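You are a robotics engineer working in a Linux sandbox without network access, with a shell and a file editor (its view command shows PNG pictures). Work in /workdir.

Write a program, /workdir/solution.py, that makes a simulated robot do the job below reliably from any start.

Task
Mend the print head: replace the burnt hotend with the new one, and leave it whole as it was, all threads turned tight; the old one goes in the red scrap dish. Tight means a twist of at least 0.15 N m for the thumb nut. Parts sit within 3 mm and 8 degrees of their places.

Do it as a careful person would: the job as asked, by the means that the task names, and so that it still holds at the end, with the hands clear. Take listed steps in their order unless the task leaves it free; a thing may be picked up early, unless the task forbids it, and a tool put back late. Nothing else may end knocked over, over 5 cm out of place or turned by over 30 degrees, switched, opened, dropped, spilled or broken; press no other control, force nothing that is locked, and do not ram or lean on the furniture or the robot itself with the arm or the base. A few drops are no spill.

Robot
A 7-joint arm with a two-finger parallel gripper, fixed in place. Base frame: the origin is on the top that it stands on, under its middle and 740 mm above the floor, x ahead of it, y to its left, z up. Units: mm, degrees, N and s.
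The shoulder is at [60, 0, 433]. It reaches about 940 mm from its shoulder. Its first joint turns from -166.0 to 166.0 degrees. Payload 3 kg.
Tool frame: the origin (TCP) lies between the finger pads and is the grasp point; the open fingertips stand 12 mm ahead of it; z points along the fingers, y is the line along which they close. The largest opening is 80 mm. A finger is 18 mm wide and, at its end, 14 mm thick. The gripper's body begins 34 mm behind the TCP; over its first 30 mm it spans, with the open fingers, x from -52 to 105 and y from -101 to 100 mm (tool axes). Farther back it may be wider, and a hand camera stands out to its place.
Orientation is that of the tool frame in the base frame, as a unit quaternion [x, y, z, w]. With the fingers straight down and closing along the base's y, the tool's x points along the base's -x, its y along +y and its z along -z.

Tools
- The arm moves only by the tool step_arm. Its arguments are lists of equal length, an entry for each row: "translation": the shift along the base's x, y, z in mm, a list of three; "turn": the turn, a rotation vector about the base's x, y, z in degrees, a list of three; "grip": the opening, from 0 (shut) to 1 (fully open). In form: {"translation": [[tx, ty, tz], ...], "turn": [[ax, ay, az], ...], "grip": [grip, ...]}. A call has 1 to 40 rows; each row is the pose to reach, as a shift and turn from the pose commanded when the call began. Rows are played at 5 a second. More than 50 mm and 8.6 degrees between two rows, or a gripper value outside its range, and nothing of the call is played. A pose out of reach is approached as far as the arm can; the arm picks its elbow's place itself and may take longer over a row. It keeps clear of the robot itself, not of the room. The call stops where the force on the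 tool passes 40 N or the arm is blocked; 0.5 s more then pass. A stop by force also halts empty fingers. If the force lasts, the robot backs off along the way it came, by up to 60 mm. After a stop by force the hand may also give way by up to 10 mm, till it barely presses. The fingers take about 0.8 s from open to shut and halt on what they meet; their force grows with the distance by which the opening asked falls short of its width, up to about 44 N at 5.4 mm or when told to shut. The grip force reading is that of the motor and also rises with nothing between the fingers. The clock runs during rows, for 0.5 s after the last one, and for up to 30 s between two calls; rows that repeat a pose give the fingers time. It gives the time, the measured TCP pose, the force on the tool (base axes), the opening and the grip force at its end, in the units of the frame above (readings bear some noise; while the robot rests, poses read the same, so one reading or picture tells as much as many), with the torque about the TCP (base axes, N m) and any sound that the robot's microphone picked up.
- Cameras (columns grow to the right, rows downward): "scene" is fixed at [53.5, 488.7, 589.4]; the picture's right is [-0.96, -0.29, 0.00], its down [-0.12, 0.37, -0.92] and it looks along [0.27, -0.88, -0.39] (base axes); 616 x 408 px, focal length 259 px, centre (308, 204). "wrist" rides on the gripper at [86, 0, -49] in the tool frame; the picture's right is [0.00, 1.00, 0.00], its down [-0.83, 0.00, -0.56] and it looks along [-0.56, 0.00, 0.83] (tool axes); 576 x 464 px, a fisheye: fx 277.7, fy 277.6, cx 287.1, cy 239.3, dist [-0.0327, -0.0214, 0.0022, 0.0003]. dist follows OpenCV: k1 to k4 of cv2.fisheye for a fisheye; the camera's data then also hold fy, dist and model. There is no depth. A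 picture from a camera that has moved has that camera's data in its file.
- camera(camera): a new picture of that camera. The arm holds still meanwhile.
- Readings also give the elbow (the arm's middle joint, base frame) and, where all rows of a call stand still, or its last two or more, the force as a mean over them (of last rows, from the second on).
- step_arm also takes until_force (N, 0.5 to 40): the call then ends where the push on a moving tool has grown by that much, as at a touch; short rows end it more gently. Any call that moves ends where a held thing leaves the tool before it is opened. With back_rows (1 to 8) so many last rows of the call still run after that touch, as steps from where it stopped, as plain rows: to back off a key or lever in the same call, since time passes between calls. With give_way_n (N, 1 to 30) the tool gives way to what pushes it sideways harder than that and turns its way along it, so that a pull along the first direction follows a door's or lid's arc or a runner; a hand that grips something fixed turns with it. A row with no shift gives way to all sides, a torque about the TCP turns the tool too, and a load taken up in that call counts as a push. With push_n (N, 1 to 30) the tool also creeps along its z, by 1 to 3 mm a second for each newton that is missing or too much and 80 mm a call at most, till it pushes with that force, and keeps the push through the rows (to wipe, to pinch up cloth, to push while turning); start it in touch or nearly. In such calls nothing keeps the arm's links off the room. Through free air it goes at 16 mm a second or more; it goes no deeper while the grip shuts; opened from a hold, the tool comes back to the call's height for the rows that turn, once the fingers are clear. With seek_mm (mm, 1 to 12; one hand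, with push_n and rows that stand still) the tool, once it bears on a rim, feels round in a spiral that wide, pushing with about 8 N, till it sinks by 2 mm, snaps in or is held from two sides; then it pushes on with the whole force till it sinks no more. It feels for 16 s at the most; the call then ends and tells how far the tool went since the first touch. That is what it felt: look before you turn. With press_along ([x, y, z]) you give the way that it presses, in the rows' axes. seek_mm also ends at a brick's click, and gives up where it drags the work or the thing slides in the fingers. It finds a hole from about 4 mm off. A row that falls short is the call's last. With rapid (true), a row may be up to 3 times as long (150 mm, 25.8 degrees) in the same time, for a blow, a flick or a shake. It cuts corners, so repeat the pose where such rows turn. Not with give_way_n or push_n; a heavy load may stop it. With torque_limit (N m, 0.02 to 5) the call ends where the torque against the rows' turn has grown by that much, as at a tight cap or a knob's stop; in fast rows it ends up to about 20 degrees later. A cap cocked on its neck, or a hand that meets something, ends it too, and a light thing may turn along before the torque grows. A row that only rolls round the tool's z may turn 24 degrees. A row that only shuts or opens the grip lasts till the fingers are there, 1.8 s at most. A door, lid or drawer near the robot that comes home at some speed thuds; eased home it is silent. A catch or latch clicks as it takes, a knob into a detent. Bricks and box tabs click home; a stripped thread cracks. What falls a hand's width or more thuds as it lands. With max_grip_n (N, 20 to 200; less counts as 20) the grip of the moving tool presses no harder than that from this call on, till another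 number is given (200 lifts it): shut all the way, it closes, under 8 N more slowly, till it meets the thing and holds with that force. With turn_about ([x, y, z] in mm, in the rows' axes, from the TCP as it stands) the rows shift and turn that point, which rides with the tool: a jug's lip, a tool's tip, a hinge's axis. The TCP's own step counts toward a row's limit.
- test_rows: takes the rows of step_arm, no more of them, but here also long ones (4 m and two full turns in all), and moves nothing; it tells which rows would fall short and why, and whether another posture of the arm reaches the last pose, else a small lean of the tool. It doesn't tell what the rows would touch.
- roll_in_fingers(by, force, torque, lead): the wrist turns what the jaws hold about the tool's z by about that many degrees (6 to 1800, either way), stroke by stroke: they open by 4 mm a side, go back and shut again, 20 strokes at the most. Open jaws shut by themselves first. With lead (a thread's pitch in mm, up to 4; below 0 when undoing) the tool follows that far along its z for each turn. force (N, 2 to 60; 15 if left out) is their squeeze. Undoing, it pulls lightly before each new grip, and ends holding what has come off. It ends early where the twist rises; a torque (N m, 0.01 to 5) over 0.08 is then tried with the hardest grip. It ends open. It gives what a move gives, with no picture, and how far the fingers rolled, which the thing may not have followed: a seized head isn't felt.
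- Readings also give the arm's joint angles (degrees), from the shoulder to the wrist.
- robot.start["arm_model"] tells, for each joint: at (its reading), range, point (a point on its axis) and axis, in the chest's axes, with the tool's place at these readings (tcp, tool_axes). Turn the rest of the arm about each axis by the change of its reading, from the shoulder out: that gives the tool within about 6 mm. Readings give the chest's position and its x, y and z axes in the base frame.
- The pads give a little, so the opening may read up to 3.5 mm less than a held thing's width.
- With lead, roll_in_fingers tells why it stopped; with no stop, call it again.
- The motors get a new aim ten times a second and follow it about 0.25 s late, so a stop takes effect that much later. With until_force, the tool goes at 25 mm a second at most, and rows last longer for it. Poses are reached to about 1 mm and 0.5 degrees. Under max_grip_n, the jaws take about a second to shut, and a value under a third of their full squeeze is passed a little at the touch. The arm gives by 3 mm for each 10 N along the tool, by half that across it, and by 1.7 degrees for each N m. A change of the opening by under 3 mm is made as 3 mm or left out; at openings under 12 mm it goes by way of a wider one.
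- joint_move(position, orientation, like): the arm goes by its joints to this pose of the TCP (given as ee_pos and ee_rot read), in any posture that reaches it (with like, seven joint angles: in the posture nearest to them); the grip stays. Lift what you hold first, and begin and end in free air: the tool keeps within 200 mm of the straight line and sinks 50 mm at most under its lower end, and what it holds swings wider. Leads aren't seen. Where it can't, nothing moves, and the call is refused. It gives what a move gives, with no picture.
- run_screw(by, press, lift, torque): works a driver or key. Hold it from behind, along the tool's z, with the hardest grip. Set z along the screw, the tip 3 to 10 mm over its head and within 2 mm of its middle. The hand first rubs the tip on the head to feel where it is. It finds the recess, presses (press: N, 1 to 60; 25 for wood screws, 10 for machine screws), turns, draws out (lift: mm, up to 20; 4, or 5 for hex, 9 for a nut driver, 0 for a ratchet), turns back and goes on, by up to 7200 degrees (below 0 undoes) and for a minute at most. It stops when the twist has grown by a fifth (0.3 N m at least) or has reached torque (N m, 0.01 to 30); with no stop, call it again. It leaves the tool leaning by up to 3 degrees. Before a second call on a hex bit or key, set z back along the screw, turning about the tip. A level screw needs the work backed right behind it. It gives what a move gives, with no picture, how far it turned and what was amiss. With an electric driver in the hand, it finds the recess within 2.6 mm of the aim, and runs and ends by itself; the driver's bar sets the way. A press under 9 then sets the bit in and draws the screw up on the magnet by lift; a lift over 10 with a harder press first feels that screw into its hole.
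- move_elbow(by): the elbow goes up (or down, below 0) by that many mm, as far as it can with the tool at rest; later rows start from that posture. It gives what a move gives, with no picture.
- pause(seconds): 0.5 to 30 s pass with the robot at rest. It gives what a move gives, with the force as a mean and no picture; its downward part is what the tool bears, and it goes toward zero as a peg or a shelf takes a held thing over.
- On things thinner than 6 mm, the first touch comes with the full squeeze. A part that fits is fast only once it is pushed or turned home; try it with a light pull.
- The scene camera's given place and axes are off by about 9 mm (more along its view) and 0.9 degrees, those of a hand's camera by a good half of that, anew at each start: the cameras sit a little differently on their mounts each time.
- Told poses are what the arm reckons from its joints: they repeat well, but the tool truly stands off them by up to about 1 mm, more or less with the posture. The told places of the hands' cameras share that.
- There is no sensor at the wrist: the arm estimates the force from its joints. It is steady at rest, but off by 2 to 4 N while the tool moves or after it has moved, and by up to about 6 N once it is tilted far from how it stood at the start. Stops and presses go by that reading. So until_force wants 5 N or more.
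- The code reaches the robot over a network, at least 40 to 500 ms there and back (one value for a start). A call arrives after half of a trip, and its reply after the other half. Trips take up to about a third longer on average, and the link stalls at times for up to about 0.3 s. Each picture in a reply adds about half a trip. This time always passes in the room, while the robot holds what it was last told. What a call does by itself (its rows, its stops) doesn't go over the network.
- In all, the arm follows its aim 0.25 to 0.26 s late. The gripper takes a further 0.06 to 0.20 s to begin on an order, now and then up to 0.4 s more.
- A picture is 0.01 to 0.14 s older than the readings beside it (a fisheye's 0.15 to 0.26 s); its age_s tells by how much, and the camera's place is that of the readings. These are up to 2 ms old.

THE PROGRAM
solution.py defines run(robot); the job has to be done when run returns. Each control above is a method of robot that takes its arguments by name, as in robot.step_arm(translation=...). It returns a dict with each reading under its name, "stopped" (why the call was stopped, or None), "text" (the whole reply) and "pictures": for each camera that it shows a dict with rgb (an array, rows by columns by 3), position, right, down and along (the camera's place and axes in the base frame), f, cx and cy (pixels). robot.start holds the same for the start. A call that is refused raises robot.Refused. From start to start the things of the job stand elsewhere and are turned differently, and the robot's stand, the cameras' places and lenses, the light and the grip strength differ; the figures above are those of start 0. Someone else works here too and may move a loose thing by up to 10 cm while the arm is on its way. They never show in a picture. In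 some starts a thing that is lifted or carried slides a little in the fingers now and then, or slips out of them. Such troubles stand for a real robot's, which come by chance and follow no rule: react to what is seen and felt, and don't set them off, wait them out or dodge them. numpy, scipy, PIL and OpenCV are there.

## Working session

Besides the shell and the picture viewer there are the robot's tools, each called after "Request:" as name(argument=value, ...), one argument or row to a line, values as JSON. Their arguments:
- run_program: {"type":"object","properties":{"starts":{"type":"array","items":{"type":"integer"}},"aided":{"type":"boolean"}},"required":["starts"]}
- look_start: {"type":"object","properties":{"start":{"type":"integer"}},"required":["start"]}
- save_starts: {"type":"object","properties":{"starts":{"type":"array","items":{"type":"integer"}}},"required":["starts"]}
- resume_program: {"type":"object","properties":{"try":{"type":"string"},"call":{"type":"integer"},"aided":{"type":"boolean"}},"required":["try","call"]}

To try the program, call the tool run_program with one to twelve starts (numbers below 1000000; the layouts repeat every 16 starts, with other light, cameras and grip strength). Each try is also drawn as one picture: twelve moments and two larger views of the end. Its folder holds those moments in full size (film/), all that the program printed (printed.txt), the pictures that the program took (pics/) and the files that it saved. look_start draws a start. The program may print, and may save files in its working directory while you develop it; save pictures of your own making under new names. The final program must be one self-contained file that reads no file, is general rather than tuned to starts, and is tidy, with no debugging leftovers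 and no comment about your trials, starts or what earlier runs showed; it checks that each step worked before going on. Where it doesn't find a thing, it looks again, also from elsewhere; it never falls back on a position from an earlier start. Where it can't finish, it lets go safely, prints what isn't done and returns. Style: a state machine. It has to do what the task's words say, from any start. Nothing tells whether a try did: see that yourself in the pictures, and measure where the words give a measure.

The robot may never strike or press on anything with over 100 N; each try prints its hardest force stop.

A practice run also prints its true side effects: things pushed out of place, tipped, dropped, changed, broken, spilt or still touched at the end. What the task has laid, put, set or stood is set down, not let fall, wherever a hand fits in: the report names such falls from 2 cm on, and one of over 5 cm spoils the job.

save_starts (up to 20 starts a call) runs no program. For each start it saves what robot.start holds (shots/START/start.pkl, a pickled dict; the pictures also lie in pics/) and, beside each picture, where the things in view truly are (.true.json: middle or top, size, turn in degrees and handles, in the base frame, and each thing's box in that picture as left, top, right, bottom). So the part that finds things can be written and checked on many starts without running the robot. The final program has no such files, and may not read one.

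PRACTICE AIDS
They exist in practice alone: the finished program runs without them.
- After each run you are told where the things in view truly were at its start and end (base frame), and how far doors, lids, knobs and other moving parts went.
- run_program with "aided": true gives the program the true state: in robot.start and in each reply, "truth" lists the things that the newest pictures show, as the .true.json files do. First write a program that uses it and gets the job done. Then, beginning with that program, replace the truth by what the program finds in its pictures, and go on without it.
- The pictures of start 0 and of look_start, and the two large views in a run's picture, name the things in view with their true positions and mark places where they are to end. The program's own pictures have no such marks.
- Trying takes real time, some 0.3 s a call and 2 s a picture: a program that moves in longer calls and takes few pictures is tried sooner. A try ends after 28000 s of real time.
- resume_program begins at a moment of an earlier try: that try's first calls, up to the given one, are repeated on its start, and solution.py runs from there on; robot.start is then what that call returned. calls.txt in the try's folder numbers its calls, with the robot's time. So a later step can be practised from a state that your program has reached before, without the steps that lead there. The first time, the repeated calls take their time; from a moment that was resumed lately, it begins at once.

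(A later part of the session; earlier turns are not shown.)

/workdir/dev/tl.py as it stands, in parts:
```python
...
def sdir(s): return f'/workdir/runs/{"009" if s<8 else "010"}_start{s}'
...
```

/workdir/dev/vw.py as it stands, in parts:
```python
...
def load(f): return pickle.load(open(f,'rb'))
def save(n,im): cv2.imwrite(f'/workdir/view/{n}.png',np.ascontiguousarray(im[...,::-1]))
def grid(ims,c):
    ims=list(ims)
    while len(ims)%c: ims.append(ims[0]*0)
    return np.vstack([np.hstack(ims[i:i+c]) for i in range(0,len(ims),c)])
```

```bash
cd /workdir; cat dev/tl.py; cat dev/t1.py; cat dev/vw.py; cat dev/base.py; cat dev/xb.py
```

```text
import sys,glob,pickle,re,time
sys.path.insert(0,'/workdir/dev')
exec(''.join(open(f'/workdir/dev/{f}').read() for f in sorted(glob.glob('p[1234]_*.py',root_dir='/workdir/dev'))))
from vw import load,save,grid
np.set_printoptions(precision=2,suppress=True,linewidth=200)
def mk(p,mount=np.eye(4),w=None):
    t=np.eye(4); t[:3,:3]=Rotation.from_quat(p['ee_rot']).as_matrix(); t[:3,3]=p['ee_pos']
    return View(p,t,w or p.get('width') or 80,mount)
def sdir(s): return f'/workdir/runs/{"009" if s<8 else "010"}_start{s}'
def true(p,n):
    for k in p['truth']:
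        if k['name']==n: return k
def rel(f,t):
    d=inverse(f)@t; return np.round(np.r_[d[:3,3],turn_between(np.eye(4),d)],2)
def overlay(v,bodies,c=None,half=90,s=4,extra=()):
    c=v.project(carry(bodies[0][1],bodies[0][0].middle) if c is None else c)
    M=np.array([[s,0,(half-c[0])*s],[0,s,(half-c[1])*s]]); im=cv2.warpAffine(v.lens['rgb'],M,(2*half*s,2*half*s),flags=cv2.INTER_CUBIC)
    im=(255*(im/255.)**.7).astype(np.uint8)
    P=match_edges(v,list(bodies),list(extra),2)[0]
    for a,b in (v.project(P)-c+half)*s: cv2.circle(im,(int(round(a)),int(round(b))),1,(0,255,0),-1)
    return im
from tl import *
res={}
for s in range(16):
    if s==7: continue
    P={n:load(f'{sdir(s)}/v_{n}.pkl') for n in('s0','s1','s2','c0','c1','c2','c3')}
    t=true(P['c1'],'hotend clamp'); H0=pose(*t['centre'][:2],0,t['yaw'])@pose(0,-24,0)
    V={n:mk(P[n]) for n in P}; t0=time.time()
    hs=[spot_head(V[n]) for n in('s0','s1','s2')]; t1=time.time()
    H,M,sup=calibrate([V[n] for n in('s2','c0','c1','c2','c3')],hs[2]); res[s]=(H,M); t2=time.time()
    print(s,*[None if h is None else rel(H0,h)[[0,1,5]].round() for h in hs],'head',rel(H0,H)[[0,1,5]],'mount',rel(np.eye(4),M),'sup',np.array(sup),round(t1-t0,1),round(t2-t1,1))
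    B=whole_head(H)+[(UNDERSIDE,H)]
    for n in('s2','c0'):
        t0=time.time(); d=spot(V[n],DISH_KIND,B); t=true(P[n],'red scrap dish') or true(P[n],'red scrap dish inside'); out=[]
        if d and t: out+=['dish',rel(pose(*t.get('centre',t.get('top'))[:2],0,t['yaw']),d.frame)[[0,1,5]],round(d.support,2),round(d.agreement,2)]
        h=spot(V[n],HOTEND_KIND,B+([(DISH,d.frame)] if d else [])); t=true(P[n],'new hotend')
        if h and t: out+=['hot',rel(pose(*t['centre'][:2],0,t['yaw']),h.frame),round(h.support,2),round(h.agreement,2)]
        print('   ',n,*out,round(time.time()-t0,1))
pickle.dump(res,open('cal.pkl','wb'))
import numpy as np, cv2, pickle, sys
def proj(pic,P):
    P=np.asarray(P,float)-pic['position']
    x=P@pic['right']; y=P@pic['down']; z=P@pic['along']
    if pic.get('model')=='fisheye':
        r=np.hypot(x,y); th=np.arctan2(r,z); k=pic['dist']; t2=th*th
        td=th*(1+t2*(k[0]+t2*(k[1]+t2*(k[2]+t2*k[3]))))/np.maximum(r,1e-9)
        return np.stack([pic['cx']+pic['f']*x*td,pic['cy']+pic['fy']*y*td],-1)
    return np.stack([pic['cx']+pic['f']*x/z,pic['cy']+pic['f']*y/z],-1)
def plane(pic,o,ex,ey,w,h,s):
    u,v=np.meshgrid((np.arange(int(w*s))+.5)/s-w/2,h/2-(np.arange(int(h*s))+.5)/s)
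    P=np.array(o,float)+u[...,None]*np.array(ex)+v[...,None]*np.array(ey)
    m=proj(pic,P).astype(np.float32)
    return cv2.remap(pic['rgb'],m[...,0],m[...,1],cv2.INTER_CUBIC)
def zoom(pic,P,half=110,s=4,gamma=1):
    u,v=proj(pic,P)
    M=np.array([[s,0,(half-u)*s],[0,s,(half-v)*s]])
    im=cv2.warpAffine(pic['rgb'],M,(2*half*s,2*half*s),flags=cv2.INTER_CUBIC)
    return (255*(im/255.)**gamma).astype(np.uint8)
def load(f): return pickle.load(open(f,'rb'))
def save(n,im): cv2.imwrite(f'/workdir/view/{n}.png',np.ascontiguousarray(im[...,::-1]))
def grid(ims,c):
    ims=list(ims)
    while len(ims)%c: ims.append(ims[0]*0)
    return np.vstack([np.hstack(ims[i:i+c]) for i in range(0,len(ims),c)])
import numpy as np, cv2, pickle
from scipy.spatial.transform import Rotation as Rot
np.set_printoptions(precision=2, suppress=True, linewidth=200)
CAM_P=np.array([86.,0,-49]); CAM_R=np.array([[0,1,0],[-.829,0,-.559],[-.559,0,.829]]).T
def down(yaw):
    return Rot.from_euler('z',yaw,degrees=True)*Rot.from_quat([0,1,0,0])
class Arm:
    def __init__(s,robot):
        s.r=robot; s.last=robot.start; s.p=np.array(robot.start['ee_pos'],float); s.R=Rot.from_quat(robot.start['ee_rot']); s.g=min(1,robot.start['width']/80); s.n=0; s.log=[]
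    def show(s,tag,r):
        s.last=r
        if not getattr(s,"quiet",0): print(tag,'t',r.get('clock'),'p',r.get('ee_pos'),'cmd',s.p,'yaw',np.round((Rot.from_quat(r['ee_rot'])*down(0).inv()).as_rotvec(degrees=True),1),'F',r.get('ft_force'),'M',r.get('moment'),'w',r.get('width'),'gf',r.get('grip_force'),'J7',r['joint angles'][6],'stop',r.get('stopped'), 'snd' if 'sound' in r.get('text','') else '', [k for k in r.get('pictures',{})])
    def go(s,p=None,R=None,g=None,step=40,astep=8,hold=0,tag='go',**kw):
        p=s.p if p is None else np.array(p,float); R=s.R if R is None else R; g=s.g if g is None else g
        d=p-s.p; rv=(R*s.R.inv()).as_rotvec(degrees=True)
        n=int(max(1,np.ceil(np.linalg.norm(d)/step),np.ceil(np.linalg.norm(rv)/astep)))
        f=[(i+1)/n for i in range(n)]+[1]*hold
        assert len(f)<=40,len(f)
        r=s.r.step_arm(translation=[(d*k).tolist() for k in f],turn=[(rv*k).tolist() for k in f],grip=[float(g)]*len(f),**kw)
        s.g=g
        if r['stopped'] or 'push_n' in kw: s.sync(r); getattr(s,"quiet",0) or print(r["text"])
        else: s.p=p; s.R=R
        s.show(tag,r); return r
    def sync(s,r):
        s.p=np.array(r['ee_pos'],float); s.R=Rot.from_quat(r['ee_rot'])
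    def pic(s,name=None,cam='wrist'):
        r=s.r.camera(camera=cam); p=r['pictures'][cam]
        d=dict(p); d['ee_pos']=r.get('ee_pos',s.last['ee_pos']); d['ee_rot']=r.get('ee_rot',s.last['ee_rot']); d['truth']=r.get('truth'); d['width']=r.get('width')
        name=name or f'{s.n:02d}'; s.n+=1
        pickle.dump(d,open(f'v_{name}.pkl','wb'))
        return d
def cam_pose(eye,target,right):
    a=np.array(target,float)-eye; a/=np.linalg.norm(a); r=np.array(right,float); r-=a*(r@a); r/=np.linalg.norm(r)
    C=np.array([r,np.cross(a,r),a]).T
    R=C@CAM_R.T
    return np.array(eye)-R@CAM_P, Rot.from_matrix(R)
def thing(r,name):
    t=r['truth']
    if isinstance(t,dict): 
        t=t.get('things',t)
    for k in t:
        if k['name']==name: return k
def fine(a,p,R=None,n=3,tol=.15,**kw):
    p=np.array(p,float); R=a.R if R is None else R
    r=a.go(p,R,**kw)
    for i in range(n):
        e=p-np.array(r['ee_pos'])
        if np.abs(e).max()<tol or r['stopped']: break
        r=a.go(a.p+e,tag='  corr')
    return r
def views(a,c,name,yaws=(90,0,180),dist=120):
    for yaw in yaws:
        R=down(yaw)
        p=np.array(c)+R.apply([.559,0,-.829])*dist-R.apply(CAM_P)
        a.go([a.p[0],a.p[1],max(a.p[2],p[2]+20)]); a.go(p+[0,0,20],R); a.go(p,R,hold=1); a.pic(f'{name}_{yaw}')
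    a.go(a.p+[0,0,30])

H=pose(450.37,243.32,0,-0.14)
MOUNT=np.eye(4); MOUNT[:3,:3]=Rotation.from_matrix([[0.9999,-0.0097,0.0092],[0.0098,0.9999,-0.0083],[-0.0091,0.0084,0.9999]]).as_matrix(); MOUNT[:3,3]=[-3.1092,-3.5855,-0.3484]
SEAT={'hotend':pose(0,0,39),'clamp':pose(0,24,58),'nut':pose(20,24,68),'duct':pose(0,-5,34)}
MODEL={'hotend':HOTEND,'clamp':CLAMP,'nut':NUT,'duct':DUCT}
GRASP={'hotend':hand_down(0,3,16,90),'clamp':hand_down(0,0,16.5,180),'nut':hand_down(0,0,20.7,90),'duct':hand_down(0,0,26,90)}
OPEN={'hotend':36,'clamp':32,'nut':40,'duct':58}
def T(r):
    t=np.eye(4); t[:3,:3]=Rotation.from_quat(r['ee_rot']).as_matrix(); t[:3,3]=r['ee_pos']; return t
def goT(a,t,**k): return a.go(t[:3,3],Rot.from_matrix(t[:3,:3]),**k)
def view(a,name=None):
    p=a.pic(name); return View(p,T(a.last),a.last['width'],MOUNT)
def settle(a,t,n=5,tol=.2):
    r=goT(a,t,hold=3)
    for i in range(n):
        e=t[:3,3]-r['ee_pos']; w=turn_between(T(r),t)
        if np.abs(e[:2]).max()<tol and abs(e[2])<.5 and np.abs(w).max()<.3: break
        r=a.go(a.p+.6*e,Rot.from_rotvec(.5*w,degrees=True)*a.R,hold=1)
    return r
def rel(t,f=None):
    d=inverse(H if f is None else f)@t; return np.round(np.r_[d[:3,3],turn_between(np.eye(4),d)],2)
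def pick(a,name,guess):
    m=MODEL[name]; g=guess@GRASP[name]
    goT(a,raised(g,110),g=1); goT(a,raised(g,50),hold=2); v=view(a,name+'_t')
    best=max((align(v,m,guess@pose(0,dy,0),ON_TABLE) for dy in(-1.5,0,1.5)),key=lambda x:x[1])
    print(name,'table fit',rel(best[0],guess),best[1]); P=best[0]; g=P@GRASP[name]
    goT(a,raised(g,30),g=OPEN[name]/80); goT(a,raised(g,3),step=10); settle(a,g); r=a.go(g=0,max_grip_n=200,hold=5); print('w',r['width'],'tool',rel(T(r),g),r['ft_force'])
    a.go(a.p+[0,0,40],step=10,hold=2); v=view(a,name+'_h'); t=T(a.last)
    F,s=align(v,m,t@inverse(GRASP[name]),(1,1,.3,.5,.5,1)); print('in hand',rel(F,t@inverse(GRASP[name])),s)
    a.go([a.p[0],a.p[1],130]); return inverse(F)@t
def trial(a,name,G,off,above,force=8,deep=3,up=True):
    S=H@pose(*off[:2],0)@SEAT[name]@pose(0,0,0,off[2]); t=S@G
    settle(a,raised(t,above)); c=(a.p.copy(),a.R)
    r=a.go(a.p-[0,0,above+deep],step=2.5,until_force=force,hold=1)
    print(name,off,'->',rel(T(r)@inverse(G),H@SEAT[name]),'F',r['ft_force'],'w',r['width'],'stop' if r['stopped'] else '',[l for l in r['text'].split('\n') if 'sound' in l or 'click' in l])
    if up: a.go(a.p+[0,0,above+deep],step=5)
    return r
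def wiggle(a,name,G,off,top,low,amp,rate=.3,deep=1.5,up=True,force=14):
    S=H@pose(*off[:2],0)@SEAT[name]@pose(0,0,0,off[2]); t=S@G
    settle(a,raised(t,top)); n=int((top-low)/rate); rows=[]
    for i in range(1,n+1):
        ph=i*2*np.pi/6
        rows.append(H[:3,:3]@[amp[0]*np.cos(ph),amp[1]*np.sin(ph),-rate*i])
    z=-rate*n
    while z>-(top+deep): z=max(z-1.5,-(top+deep)); rows.append(np.array([0,0,z]))
    rows.append(rows[-1])
    r=a.r.step_arm(translation=[x.tolist() for x in rows],turn=[[0,0,0]]*len(rows),grip=[0]*len(rows),until_force=force); a.last=r
    if r['stopped']: a.sync(r)
    else: a.p=a.p+rows[-1]
    k=[k for k in a.r.camera(camera='wrist')['truth'] if k['name']==NAME[name]][0]
    print(name,off,'->',rel(T(r)@inverse(G),H@SEAT[name]),'F',r['ft_force'],'w',r['width'],(r['stopped'] or '')[:20],k['centre'],k['tilt'],k['foot_top_z'],[l for l in r['text'].split('\n') if 'sound' in l or 'click' in l])
    if up: a.go(a.p+[0,0,top+deep+3],step=5)
    return r
NAME={'hotend':'new hotend','clamp':'hotend clamp','nut':'thumb nut','duct':'fan duct'}
def tr(a,name):
    k=[k for k in a.r.camera(camera='wrist')['truth'] if k['name']==NAME[name]][0]; return k['centre'],k['tilt'],k['foot_top_z']
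def probe(a,name,G,off,top,low,amp,deep=1.5,up=True):
    S=H@pose(*off[:2],0)@SEAT[name]@pose(0,0,0,off[2]); t=S@G; where=lambda r:rel(T(r)@inverse(G),H@SEAT[name])[:3]
    settle(a,raised(t,top)); r=a.go(a.p-[0,0,top-low],step=1,hold=1); c=a.p.copy(); out=[where(r)]; seen=[]
    for s in (1,-1,1):
        r=a.go(c+H[:3,1]*s*amp,step=.7,hold=1); out.append(where(r)); seen.append(np.array(r['ee_pos']))
    mid=(seen[1]+seen[2])/2; c=c+H[:3,1]*((mid-c)@H[:3,1])
    r=a.go(c,step=1,hold=1); out.append(where(r))
    r=a.go(a.p-[0,0,low+deep],step=1,hold=1,until_force=12); out.append(where(r))
    print(off,*out,r['ft_force'],(r['stopped'] or '')[:20],*tr(a,name))
    if up: a.go(a.p+[0,0,top+deep+3],step=5)
def straight(a,name,G,off,top,deep=2,up=True,force=8,step=1):
    S=H@pose(*off[:2],0)@SEAT[name]@pose(0,0,0,off[2]); t=S@G; where=lambda r:rel(T(r)@inverse(G),H@SEAT[name])[[0,1,2,5]]
    settle(a,raised(t,top)); r=a.go(a.p-[0,0,top+deep],step=step,hold=1,until_force=force)
    print(name,off,where(r),r['ft_force'],(r['stopped'] or '')[:18],*tr(a,name),[l for l in r['text'].split('\n') if 'sound' in l or 'click' in l])
    if up: a.go([*a.p[:2],t[2,3]+top+2],step=5)
    return r
```

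```bash
cd /workdir; cat solution.py | tail -40; cat dev/e13.py; cat dev/e12.py; ls view | head -80; cat runs/019_start14/printed.txt | tail -40
```

```text
    def sync(s,r):
        s.p=np.array(r['ee_pos'],float); s.R=Rot.from_quat(r['ee_rot'])
    def pic(s,name=None,cam='wrist'):
        r=s.r.camera(camera=cam); p=r['pictures'][cam]
        d=dict(p); d['ee_pos']=r.get('ee_pos',s.last['ee_pos']); d['ee_rot']=r.get('ee_rot',s.last['ee_rot']); d['truth']=r.get('truth'); d['width']=r.get('width')
        name=name or f'{s.n:02d}'; s.n+=1
        pickle.dump(d,open(f'v_{name}.pkl','wb'))
        return d
def cam_pose(eye,target,right):
    a=np.array(target,float)-eye; a/=np.linalg.norm(a); r=np.array(right,float); r-=a*(r@a); r/=np.linalg.norm(r)
    C=np.array([r,np.cross(a,r),a]).T
    R=C@CAM_R.T
    return np.array(eye)-R@CAM_P, Rot.from_matrix(R)
def thing(r,name):
    t=r['truth']
    if isinstance(t,dict): 
        t=t.get('things',t)
    for k in t:
        if k['name']==name: return k
def fine(a,p,R=None,n=3,tol=.15,**kw):
    p=np.array(p,float); R=a.R if R is None else R
    r=a.go(p,R,**kw)
    for i in range(n):
        e=p-np.array(r['ee_pos'])
        if np.abs(e).max()<tol or r['stopped']: break
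        r=a.go(a.p+e,tag='  corr')
    return r
def views(a,c,name,yaws=(90,0,180),dist=120):
    for yaw in yaws:
        R=down(yaw)
        p=np.array(c)+R.apply([.559,0,-.829])*dist-R.apply(CAM_P)
        a.go([a.p[0],a.p[1],max(a.p[2],p[2]+20)]); a.go(p+[0,0,20],R); a.go(p,R,hold=1); a.pic(f'{name}_{yaw}')
    a.go(a.p+[0,0,30])
def run(robot):
    a=Arm(robot); a.quiet=1
    print({k:v for k,v in robot.start.items() if k not in('pictures','text','arm_model','truth')})
    for p,t in (((700,150,20),0),((830,170,20),0),((850,170,20),10),((860,172,20),20),((870,175,20),25),((880,175,20),30),((892,181,20),35)):
        R=Rot.from_rotvec(np.array([np.sin(.2),-np.cos(.2),0])*t,degrees=True)*down(12)
        r=robot.test_rows(translation=[(np.array(p)-a.p).tolist()],turn=[(R*a.R.inv()).as_rotvec(degrees=True).tolist()],grip=[1]); print(p,t,r)
    r=robot.joint_move(position=[500,100,300],orientation=down(60).as_quat().tolist(),like=[10,0,0,140,0,35,-50]); print(r['text'])
def run(robot):
    a=Arm(robot); a.quiet=1
    print({k:v for k,v in robot.start.items() if k not in('pictures','text','arm_model','truth')})
    for p,t in (((700,150,20),0),((830,170,20),0),((850,170,20),10),((860,172,20),20),((870,175,20),25),((880,175,20),30),((892,181,20),35)):
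        R=Rot.from_rotvec(np.array([np.sin(.2),-np.cos(.2),0])*t,degrees=True)*down(12)
        r=robot.test_rows(translation=[(np.array(p)-a.p).tolist()],turn=[(R*a.R.inv()).as_rotvec(degrees=True).tolist()],grip=[1]); print(p,t,r)
    r=robot.joint_move(position=[500,100,300],orientation=down(60).as_quat().tolist(),like=[10,0,0,140,0,35,-50]); print(r['text'])
def run(robot):
    a=Arm(robot); a.quiet=1
    c=robot.start['pictures']['scene']; print(c['position'],c['along'],c['f'])
    al=c['along']*[1,1,0]; al/=np.linalg.norm(al); p=c['position']+al*270; p[2]=c['position'][2]-150
    y=np.degrees(np.arctan2(al[1],al[0])); print(p,y)
    a.go([a.p[0],a.p[1],max(p[2],330)]); a.go(p)
    for k in (0,90,180,45):
        yy=(y+k+60)%360-60
        a.go(R=down((yy+np.degrees(2*np.arctan2(*(a.R*down(0).inv()).as_quat()[2:])))/2)); a.go(R=down(yy),hold=2); a.pic(f'h{k}','scene')
a.png
b.png
scene0.png
scene1.png
wrist0.png
wrist1.png
duct table fit [-0.32  0.44 -0.35 -0.    0.   -0.1 ] 0.6975847521468189
w 40.9 tool [-0.06  0.09  0.45  0.25  0.08 -0.1 ] [0.2, 2.0, 0.2]
in hand [-0.78 -0.29  0.44  0.53  0.33  0.81] 0.5883403689999462
duct (0, 0, 0) [-0.41  0.25  1.04 -0.02] [1.0, 2.5, 0.5] stopped in row 10: [450.0, 239.0, 56.0] 1 [35.0, 78.0] []
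duct (0, 0.8, 0) [-0.37  0.34  1.04  0.06] [0.7, 1.3, 0.3] stopped in row 11: [450.0, 239.0, 56.0] 1 [35.0, 78.0] []
duct (0, -0.8, 0) [-0.54  0.01  1.04  0.3 ] [-1.6, 3.5, 0.3] stopped in row 9:  [450.0, 239.0, 57.0] 0 [35.0, 78.0] []
duct (0.8, 0, 0) [0.8  0.18 3.34 0.14] [0.8, 1.9, 0.8] stopped in row 7:  [451.0, 239.0, 59.0] 1 [38.0, 80.0] []
duct (-0.8, 0, 0) [-0.78  0.31  1.04 -0.18] [0.3, 1.8, -1.1] stopped in row 9:  [450.0, 239.0, 57.0] 1 [35.0, 78.0] []
duct (0, 1.5, 0) [ 0.09  0.89  3.74 -0.18] [1.5, 0.6, -0.4] stopped in row 6:  [451.0, 240.0, 59.0] 0 [38.0, 80.0] []
duct (0, -1.5, 0) [ 0.   -1.62  4.44  0.3 ] [0.5, 2.6, -1.5] stopped in row 7:  [451.0, 237.0, 60.0] 1 [39.0, 81.0] []
duct (1.5, 0, 0) [0.63 0.21 3.14 0.14] [0.9, 2.4, -0.8] stopped in row 8:  [451.0, 239.0, 59.0] 1 [37.0, 80.0] []
duct (-1.5, 0, 0) [-0.87  0.35  0.84 -0.18] [-0.1, 2.3, 1.8] stopped in row 10: [450.0, 239.0, 56.0] 1 [35.0, 78.0] []
duct (0, 0, 2) [-0.22  0.29  2.14  2.09] [-3.2, 4.7, -1.5] stopped in row 9:  [450.0, 239.0, 58.0] 1 [37.0, 79.0] []
duct (0, 0, 0) [-0.58  0.28  0.84 -0.02] [-1.9, 1.3, 1.9]  [450.0, 239.0, 56.0] 1 [35.0, 78.0] []
[-0.58  0.38  0.74] [-1.6, 1.2, 4.6] None [450.0, 239.0, 56.0] 1 [35.0, 77.0] []
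[-0.54  0.52  0.74] [-3.0, 2.1, 7.4] None [450.0, 239.0, 56.0] 0 [35.0, 77.0] []
[-0.54  0.42  0.64] [-4.6, 1.7, 10.8] None [450.0, 239.0, 56.0] 0 [35.0, 77.0] []
[-0.54  0.42  0.64] [-4.2, 1.8, 10.6] None [450.0, 239.0, 56.0] 0 [35.0, 77.0] []
[-0.54  0.52  0.64] [-5.5, 1.1, 14.0] None [450.0, 239.0, 56.0] 0 [35.0, 77.0] []
[-0.44  0.51  0.54] [-6.4, 0.7, 16.2] None [450.0, 239.0, 56.0] 0 [35.0, 77.0] []
[-0.44  0.54  0.54] [-6.9, 0.0, 19.0] None [450.0, 239.0, 56.0] 0 [35.0, 77.0] []
[-0.67  0.42 -0.56] [-7.7, -0.6, 20.0] None [450.0, 239.0, 55.0] 0 [34.0, 76.0] []
[-0.67  0.35 -0.56] [-5.7, -3.6, 20.3] None [450.0, 239.0, 55.0] 0 [34.0, 76.0] []
[-0.67  0.35 -0.56] [-5.1, -2.5, 18.5] None [450.0, 239.0, 55.0] 0 [34.0, 76.0] []
[-0.6   0.35 -0.56] [-4.7, -2.1, 14.0] None [450.0, 239.0, 55.0] 0 [34.0, 76.0] []
[-0.64  0.31 -0.56] [-4.5, -1.3, 10.1] None [450.0, 239.0, 55.0] 0 [34.0, 76.0] []
[-0.6   0.18 -0.56] [-0.7, 0.1, 3.0] None [450.0, 239.0, 55.0] 0 [34.0, 76.0] []
[-0.67  0.18 -0.56] [0.3, 0.8, -3.9] None [450.0, 239.0, 55.0] 0 [34.0, 76.0] []
[-0.64  0.14 -0.56] [0.7, 1.3, -9.7] None [450.0, 239.0, 55.0] 0 [34.0, 76.0] []
```

View /workdir/start0/pics/000_scene.png

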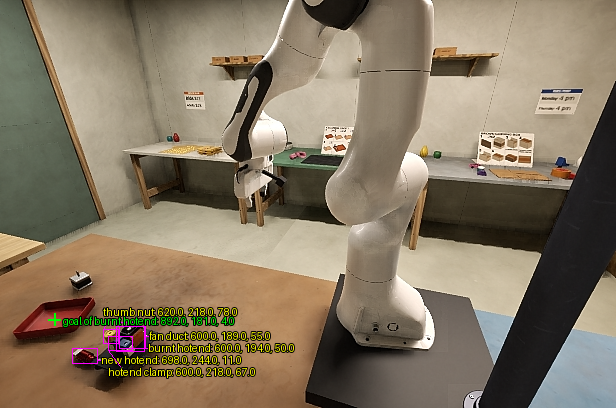

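View /workdir/start0/pics/000_wrist.png

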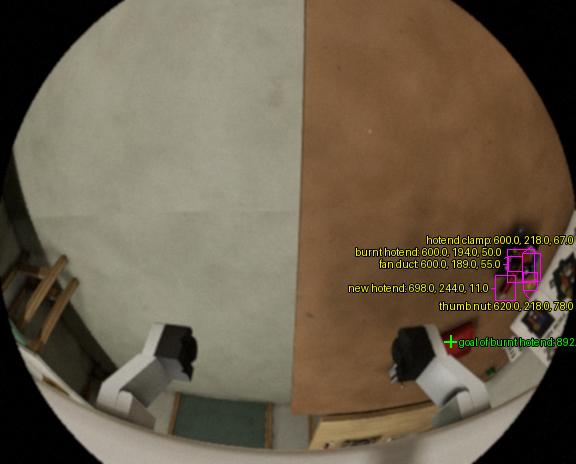

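```bash
cd /workdir/dev; cat s2.py s1.py | head -60; cat > /tmp/g.py <<'E'
from tl import *
ims=[load(f'{sdir(s)}/v_s2.pkl')['rgb'] for s in range(16) if s!=7]
save('a',cv2.resize(grid(ims,4),None,fx=.8,fy=.8,interpolation=cv2.INTER_AREA))
E
PYTHONPATH=. python /tmp/g.py
```

```text
from shape import *
import shape
def hot2(q):
    return [box(-q['kw'],q['kw'],q['k0'],q['k1'],50-q['kzl'],50+q['kz'])]+hotend(q)[1:]+[cyl_y(q['zr'],q['z0'],q['k0'],12,z=50)]
shape.P0.update(kzl=11,kz=6,zr=3.5,z0=-31,k0=-27.5,k1=-16)
d='../runs/007_start14/'
V=[view(d+f'v_new_{n}.pkl',(hot2,),pose=(241,370,-80)) for n in(10,100,190)]
cam=np.load('cam14b.npy'); q=dict(shape.P0)
q,cam,ims=fit(V,'hx hy hyaw'.split(),cam,q,Rs=(4,3,2),freecam=False)
q,cam,ims=fit(V,'hx hy hyaw kw k0 k1 kzl kz zr z0 e1 er c0 c1 c2 c3 fp ft fr'.split(),cam,q,Rs=(4,3,2,1.5,1.5),freecam=False)
ims=[cv2.resize(i[60:660,60:660],None,fx=1,fy=1) for i in ims]
# fingers in the tool frame: views rectified on the plane x=+9
def toolpic(p):
    R=Rot.from_quat(p['ee_rot']); f=fix(p,cam); C=np.array([p['right'],p['down'],p['along']]).T
    CR=np.array([[0,1,0],[-.829,0,-.559],[-.559,0,.829]]).T; Rt=C@CR.T; o=p['position']-Rt@[86,0,-49]
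    f=dict(f); f['position']=Rt.T@(f['position']-o)
    for k in('right','down','along'): f[k]=Rt.T@f[k]
    return f
out=[]
for n in ('../runs/008_start14/v_k2.pkl','../runs/005_start14/v_n0.pkl',d+'v_c2.pkl'):
    p=toolpic(load(n)); im=plane(p,[9,0,-10],[0,1,0],[0,0,1],150,75,4).copy()
    for y in range(-70,71,10): cv2.line(im,(int((y+75)*4),0),(int((y+75)*4),299),(0,255,0) if y==0 else (0,120,120),1)
    for z in range(-40,21,10): cv2.line(im,(0,int((27.5-z)*4)),(599,int((27.5-z)*4)),(0,255,0) if z==0 else (0,120,120),1)
    out.append(im)
save('a',np.vstack([np.hstack(ims),np.hstack(out)]))
from shape import *
d='../runs/007_start14/'
V=[view(d+f'v_empty_{n}.pkl',(carriage,)) for n in(0,90,180,45)]+[view(f'../runs/008_start14/v_k{i}.pkl',(carriage,)) for i in range(9)]
cam=np.load('cam14b.npy'); q=dict(P0)
free='pw p0 p1 pz a b y0 y1 sz qz bw b0 b1 bz r0 r1 ry0 ry1 rz s0 s1 sa0 sa1 sb0 sb1 stz w0 w1 wx wz wt ox oy'.split()
q,cam,ims=fit(V,free,cam,q,Rs=(4,3,3,2,2,1.5,1.5,1.5));json.dump({k:float(v) for k,v in q.items()},open('shape.json','w')); np.save('cam14b.npy',cam)
V+=[view(d+f'v_noclamp_{n}.pkl',(carriage,hotend)) for n in(0,90,180)]+[view(d+f'v_nonut_{n}.pkl',(carriage,hotend,clamp)) for n in(0,90,180)]
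V+=[view(f'../runs/004_start14/v_h{n}_130.pkl',(carriage,hotend,clamp,nut,duct)) for n in(0,90,-90,45,-45)]
free='cw cd cz tw td tz hr nr nz1 dw di d0 d1 dz dt fw fz hub f0 fp ft fr c0 c1 c2 c3 cr nk ox oy'.split()
q,cam,ims=fit(V,free,cam,q,Rs=(3,2,2,1.5,1.5));json.dump({k:float(v) for k,v in q.items()},open('shape.json','w')); np.save('cam14b.npy',cam)
save('a',grid([ims[i] for i in (13,16,19,20)],2)); Traceback (most recent call last):
  File "/tmp/g.py", line 1, in <module>
    from tl import *
  File "/workdir/dev/tl.py", line 3, in <module>
    exec(''.join(open(f'/workdir/dev/{f}').read() for f in sorted(glob.glob('p[1234]_*.py',root_dir='/workdir/dev'))))
    ~~~~^^^^^^^^^^^^^^^^^^^^^^^^^^^^^^^^^^^^^^^^^^^^^^^^^^^^^^^^^^^^^^^^^^^^^^^^^^^^^^^^^^^^^^^^^^^^^^^^^^^^^^^^^^^^^^
  File "<string>", line 11, in <module>
ModuleNotFoundError: No module named 'cv2'
```

View /workdir/view/a.png

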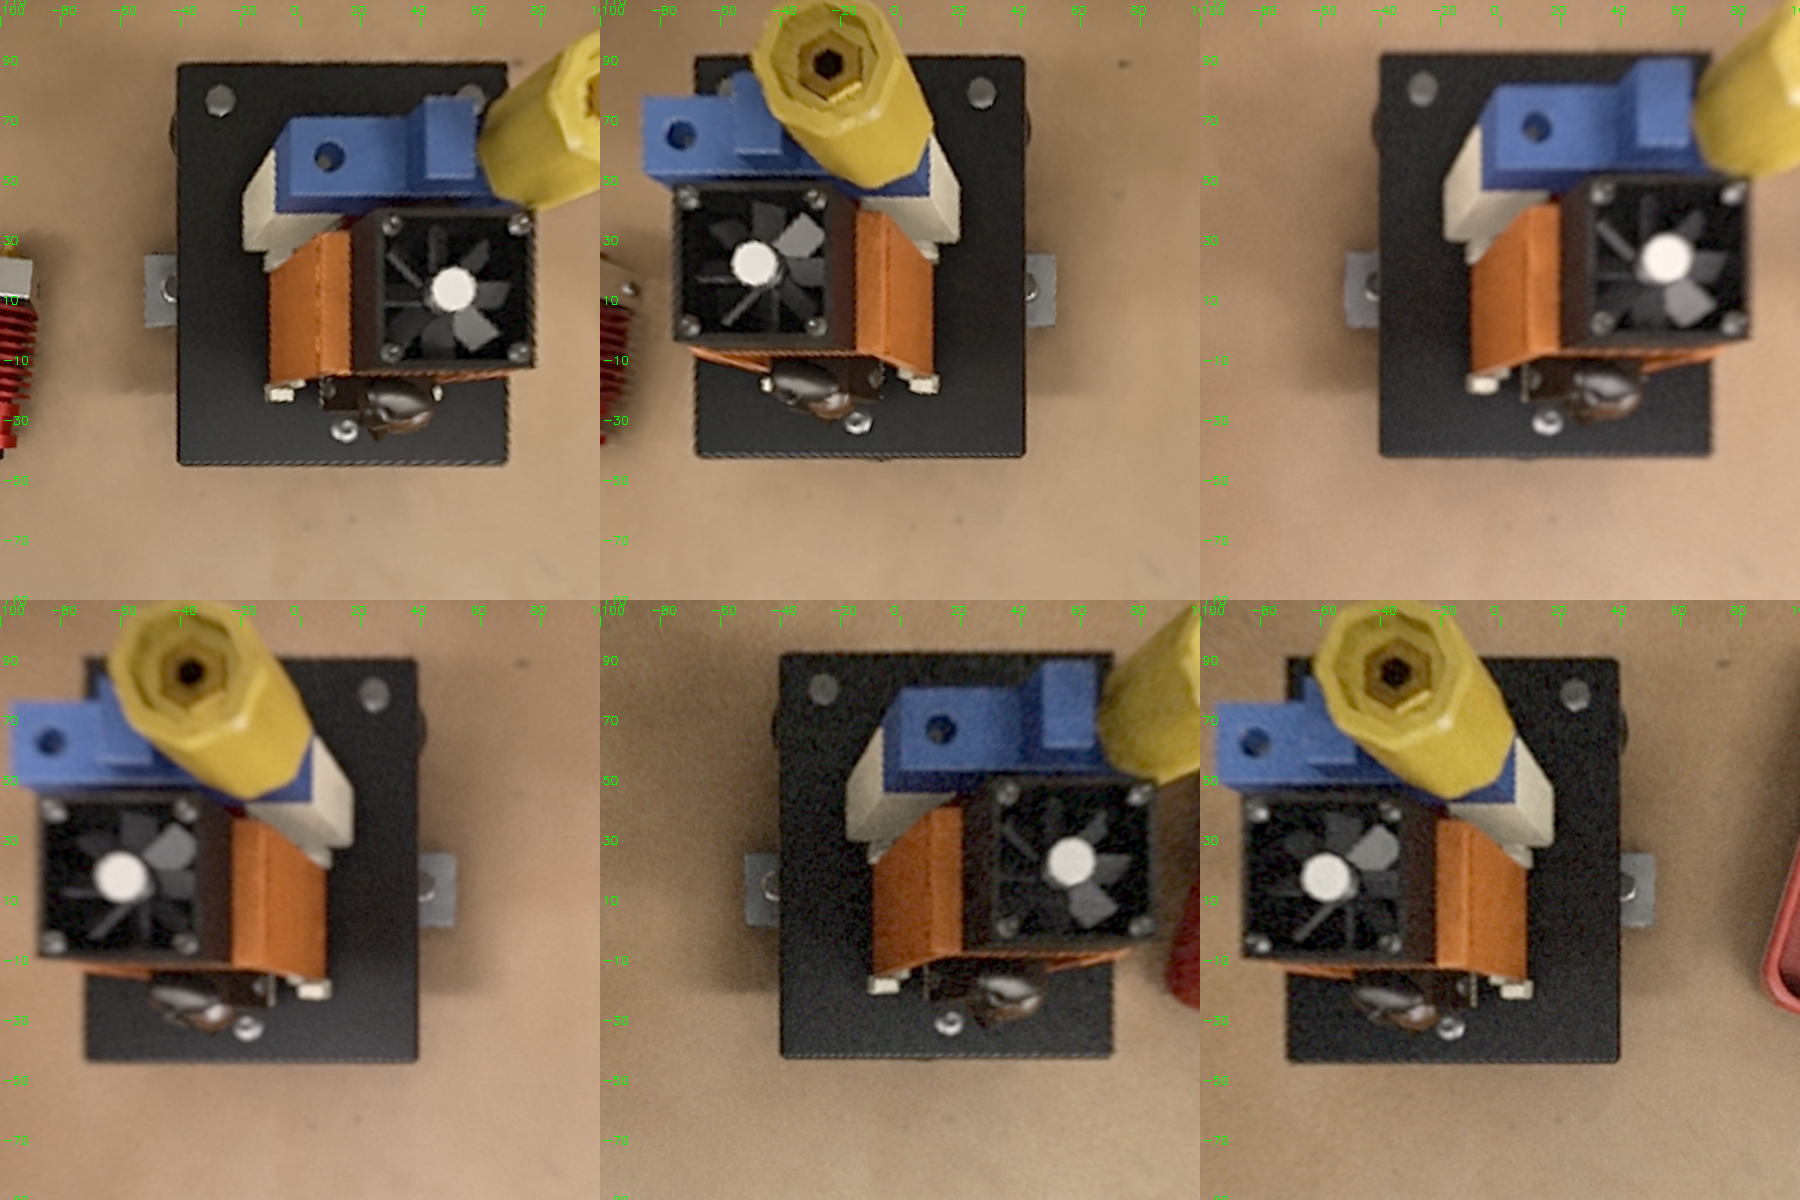

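```bash
cd /workdir/dev; echo $PYTHONPATH; cp /tmp/g.py g.py; python g.py; cat e3.py e4.py | head -70
```

```text
def run(robot):
    a=Arm(robot)
    O=np.array([450,244,0.])
    a.go(O+[20,24,100],down(90),g=.5)
    a.go(O+[20,24,88.7],step=5,hold=2)
    for i in range(8):
        r=robot.roll_in_fingers(by=-360,force=25,lead=-0.8); print(r['text']); a.sync(r); a.g=r['width']/80
        t=robot.camera(camera='scene'); print([k for k in t['truth'] if k['name'] in('thumb nut','hotend clamp')])
        if r['width']<27: break
    a.pic('n2')
def run(robot):
    a=Arm(robot); a.g=0
    O=np.array([450,244,0.])
    def unwind(y):
        pass
    a.go(a.p+[0,0,30],step=10,max_grip_n=25); a.pic('nut_held')
    a.go(O+[20,0,130],down(200)); a.go(O+[0,-130,130],down(90))
    a.go(O+[0,-130,30]); a.go(O+[0,-130,14],step=2,until_force=6); a.go(g=.5,hold=2); a.go(a.p+[0,0,110]); a.go(g=1)
    views(a,O+[0,-130,10],'nut',(90,),110)
    views(a,O+[0,10,60],'nonut',(90,0,180),115)
    a.go(O+[0,24,120],down(180),g=.4)
    a.go(O+[0,24,74.5],step=10,hold=2); a.pic('c0')
    a.go(g=0,max_grip_n=25,hold=5); a.pic('c1')
    for i in range(3): a.go(a.p+[0,0,3],hold=2,tag='pull')
    a.go(O+[0,24,125],step=10); a.pic('c2')
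    a.go(O+[80,-130,125]); a.go(O+[80,-130,26]);  a.go(O+[80,-130,12],step=2,until_force=6); a.go(g=.4,hold=2); a.go(a.p+[0,0,110]); a.go(g=1)
    views(a,O+[80,-130,10],'clamp',(180,90),110)
    views(a,O+[0,10,60],'noclamp',(90,0,180),115)
    a.go(O+[0,-2,120],down(90),g=.45)
    a.go(O+[0,-2,55],step=10,hold=2,until_force=10); a.pic('h0')
    a.go(g=0,max_grip_n=25,hold=5); a.pic('h1')
    for i in range(3): a.go(a.p+[0,0,3],hold=2,tag='pull')
    a.go(O+[0,-2,125],step=10); a.pic('h2')
    a.go([617,251,125],down(73)); a.go([617,251,30]); a.go([617,251,15],step=2,until_force=6); a.go(g=.45,hold=2); a.go(a.p+[0,0,110]); a.go(g=1); a.pic('dish')
    views(a,O+[0,10,50],'empty',(90,0,180,45),115)
    a.go([241,370,150],down(10))
    views(a,[241,370,11],'new',(10,100,190),115)
```

View /workdir/view/a.png

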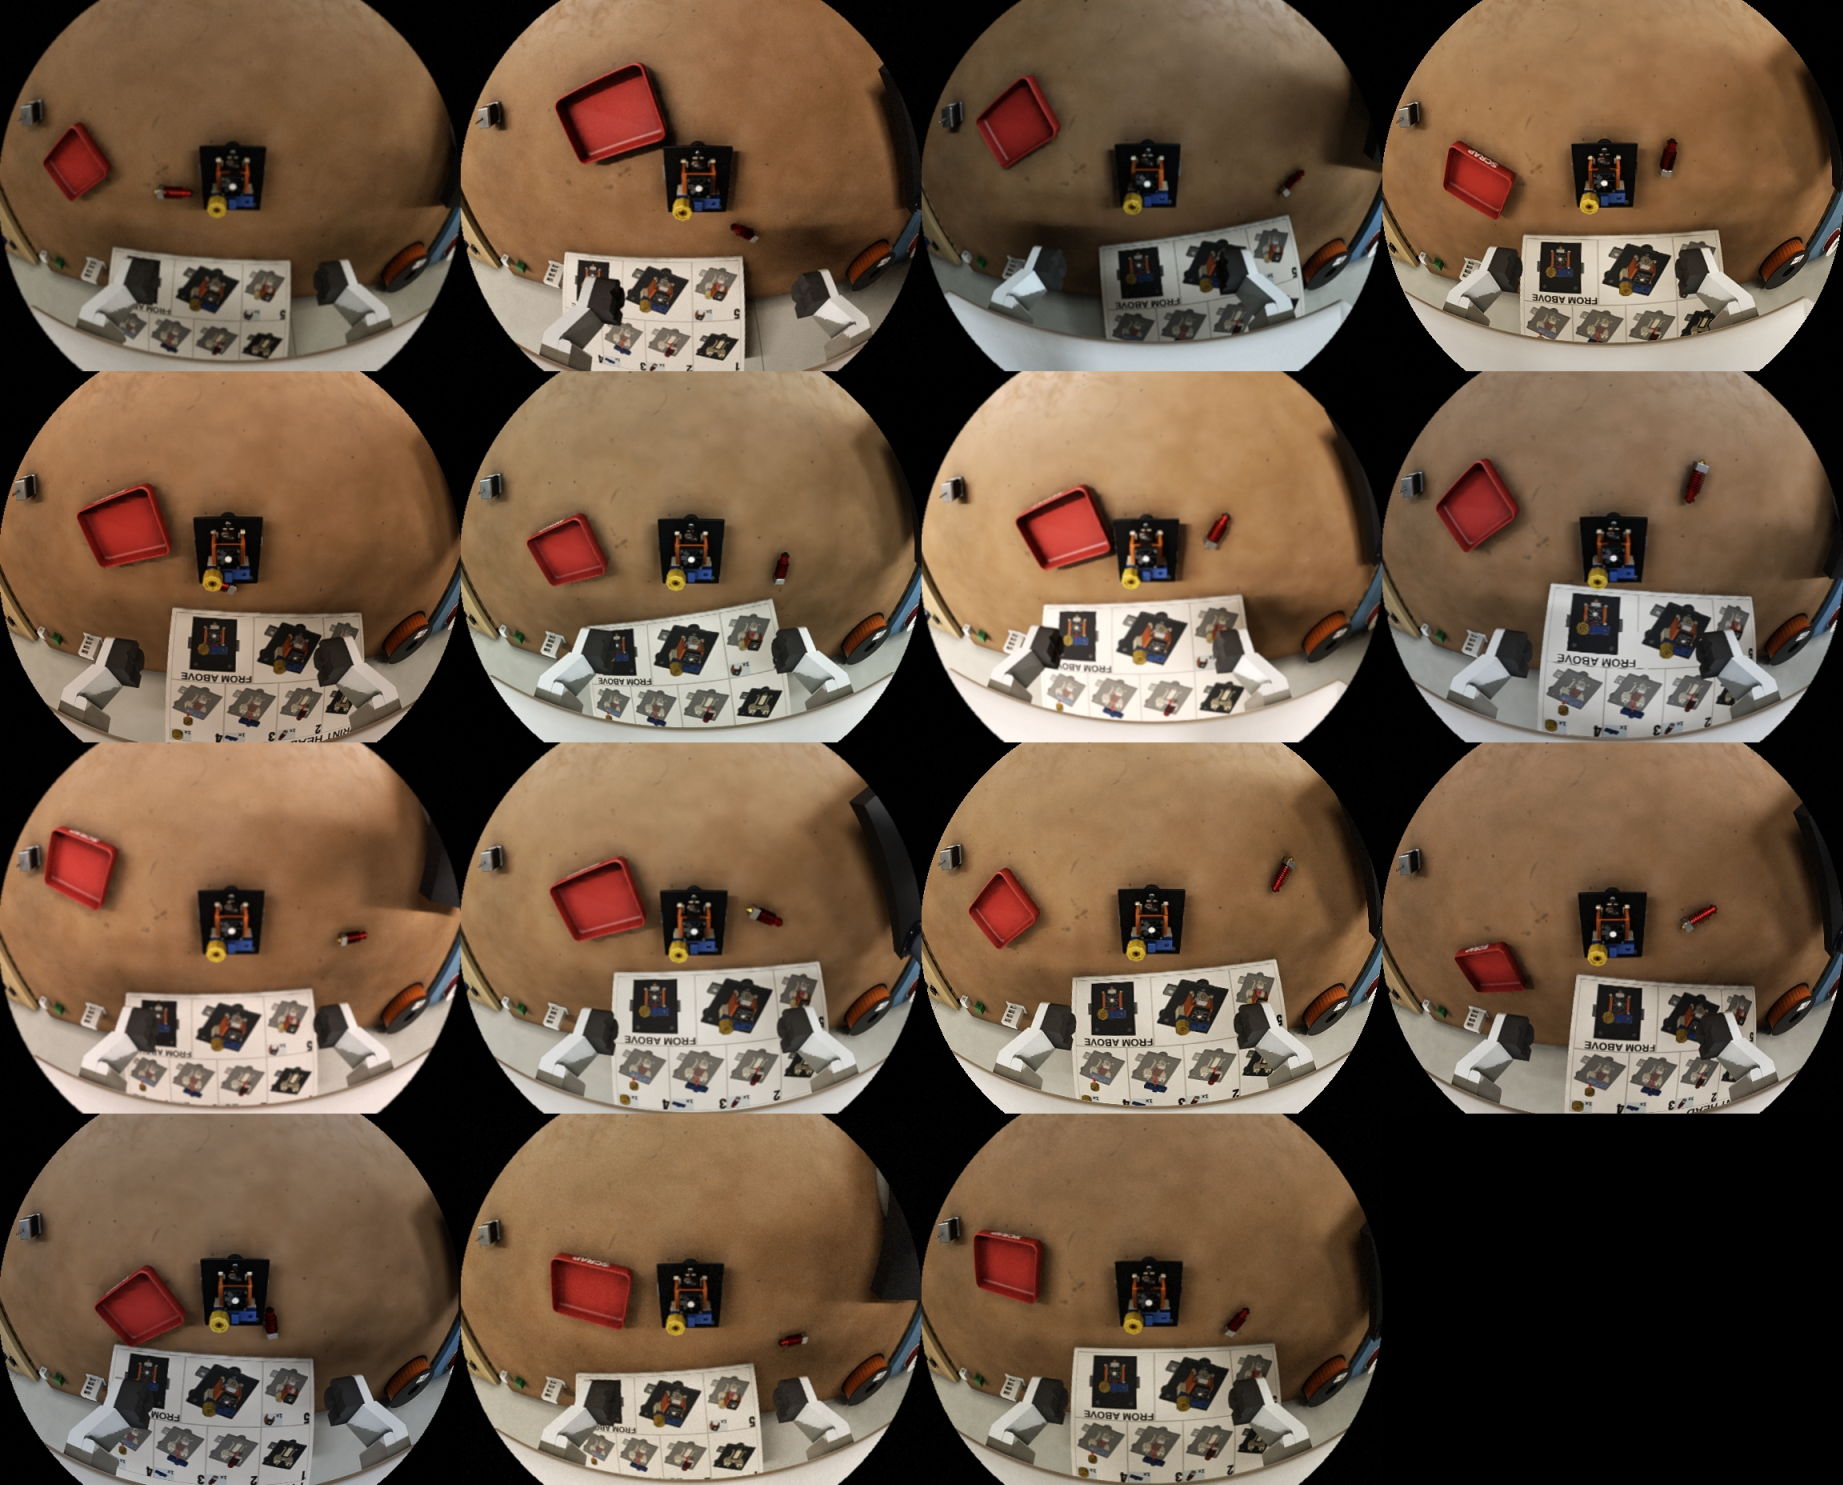

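```bash
cd /workdir/dev; ls ../shots | head -3; cat > g.py <<'E'
from tl import *
s=load('../shots/3/start.pkl')
print(s.keys()); print(s['arm_model']); print({k:v for k,v in s['pictures']['wrist'].items() if k!='rgb'})
p=load(f'{sdir(3)}/v_s2.pkl'); print(p['truth'])
for n in('s0','s1'): p=load(f'{sdir(3)}/v_{n}.pkl'); print(p['ee_pos'],p['ee_rot'])
import os; print(sorted(os.listdir('../runs/007_start14')))
ims=[load(f'../runs/007_start14/v_{n}.pkl')['rgb'] for n in('c0','c2','h0','h2','dish','nut_held')]
save('a',grid(ims,3))
E
python g.py
```

```text
0
1
10
dict_keys(['stopped', 'text', 'clock', 'ee_pos', 'ee_rot', 'ft_force', 'moment', 'width', 'grip_force', 'joint angles', 'elbow', 'chest position', 'chest axes', 'pictures', 'arm_model'])
{'at': [123.69, 6.43, -18.66, 129.51, 3.01, 44.41, 102.95], 'range': [[-164.0, 164.0], [-99.0, 99.0], [-164.0, 164.0], [6.0, 174.0], [-164.0, 164.0], [-33.0, 179.0], [-209.0, 119.0]], 'point': [[60.0, 0.0, 0.0], [60.0, 0.0, 0.0], [40.4, 29.4, 314.0], [19.2, 108.7, 305.3], [-58.8, 427.0, 88.7], [-58.8, 427.0, 88.7], [-78.7, 512.7, -18.2]], 'axis': [[0.0, 0.0, 1.0], [-0.832, -0.5547, 0.0], [-0.0621, 0.0932, 0.9937], [-0.9647, -0.261, -0.0358], [-0.158, 0.682, -0.7141], [-0.9744, -0.2247, 0.001], [-0.001, 0.0, -1.0]], 'slides': [False, False, False, False, False, False, False], 'tcp': [-78.8, 512.7, -118.2], 'tool_axes': [[-1.0, -0.0007, 0.001], [-0.0007, 1.0, 0.0], [-0.001, 0.0, -1.0]]}
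{'position': array([-165. ,  512.4,  363.6]), 'right': array([-0.,  1.,  0.]), 'down': array([ 0.83, -0.  ,  0.56]), 'along': array([ 0.56,  0.  , -0.83]), 'f': 277.7, 'cx': 287.1, 'cy': 239.3, 'fy': 277.6, 'dist': array([-0.03, -0.02,  0.  ,  0.  ]), 'model': 'fisheye', 'age_s': 0.183}
[{'name': 'new hotend', 'centre': [117.0, 521.0, 11.0], 'size': [22.0, 68.0, 22.0], 'yaw': -141.0, 'tilt': 0, 'foot_top_z': [0.0, 22.0]}, {'name': 'hotend clamp', 'centre': [164.0, 614.0, 67.0], 'size': [56.0, 16.0, 17.0], 'yaw': 45.0, 'tilt': 0, 'foot_top_z': [58.0, 75.0]}, {'name': 'thumb nut', 'centre': [178.0, 628.0, 78.0], 'size': [24.0, 24.0, 20.0], 'yaw': 45.0, 'tilt': 0, 'foot_top_z': [68.0, 88.0]}, {'name': 'fan duct', 'centre': [184.0, 593.0, 55.0], 'size': [41.0, 30.0, 42.0], 'yaw': 45.0, 'tilt': 0, 'foot_top_z': [34.0, 76.0]}, {'name': 'burnt hotend', 'centre': [181.0, 597.0, 50.0], 'size': [22.0, 68.0, 22.0], 'yaw': 45.0, 'tilt': 0, 'foot_top_z': [39.0, 61.0]}, {'name': 'red scrap dish inside', 'top': [331.0, 782.0, 4.0], 'size': [126.0, 96.0], 'yaw': 11.0}, {'name': 'red scrap dish', 'centre': [331.0, 782.0, 14.0], 'size': [140.0, 110.0, 28.0], 'yaw': 11.0, 'tilt': 0, 'foot_top_z': [0.0, 28.0]}, {'name': 'leaflet', 'centre': [-28.0, 755.0, 133.0], 'size': [420.0, 193.0, 265.0], 'yaw': 46.0, 'tilt': 0, 'foot_top_z': [0.0, 265.0]}]
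[189.7, 407.6, 299.6] [-0.595, 0.804, 0.0, 0.001]
[14.2, 449.8, 300.2] [0.727, -0.686, -0.002, -0.001]
['calls.txt', 'film', 'film.png', 'pics', 'printed.txt', 'solution.py', 'v_c0.pkl', 'v_c1.pkl', 'v_c2.pkl', 'v_clamp_180.pkl', 'v_clamp_90.pkl', 'v_dish.pkl', 'v_empty_0.pkl', 'v_empty_180.pkl', 'v_empty_45.pkl', 'v_empty_90.pkl', 'v_h0.pkl', 'v_h1.pkl', 'v_h2.pkl', 'v_new_10.pkl', 'v_new_100.pkl', 'v_new_190.pkl', 'v_noclamp_0.pkl', 'v_noclamp_180.pkl', 'v_noclamp_90.pkl', 'v_nonut_0.pkl', 'v_nonut_180.pkl', 'v_nonut_90.pkl', 'v_nut_90.pkl', 'v_nut_held.pkl']
```

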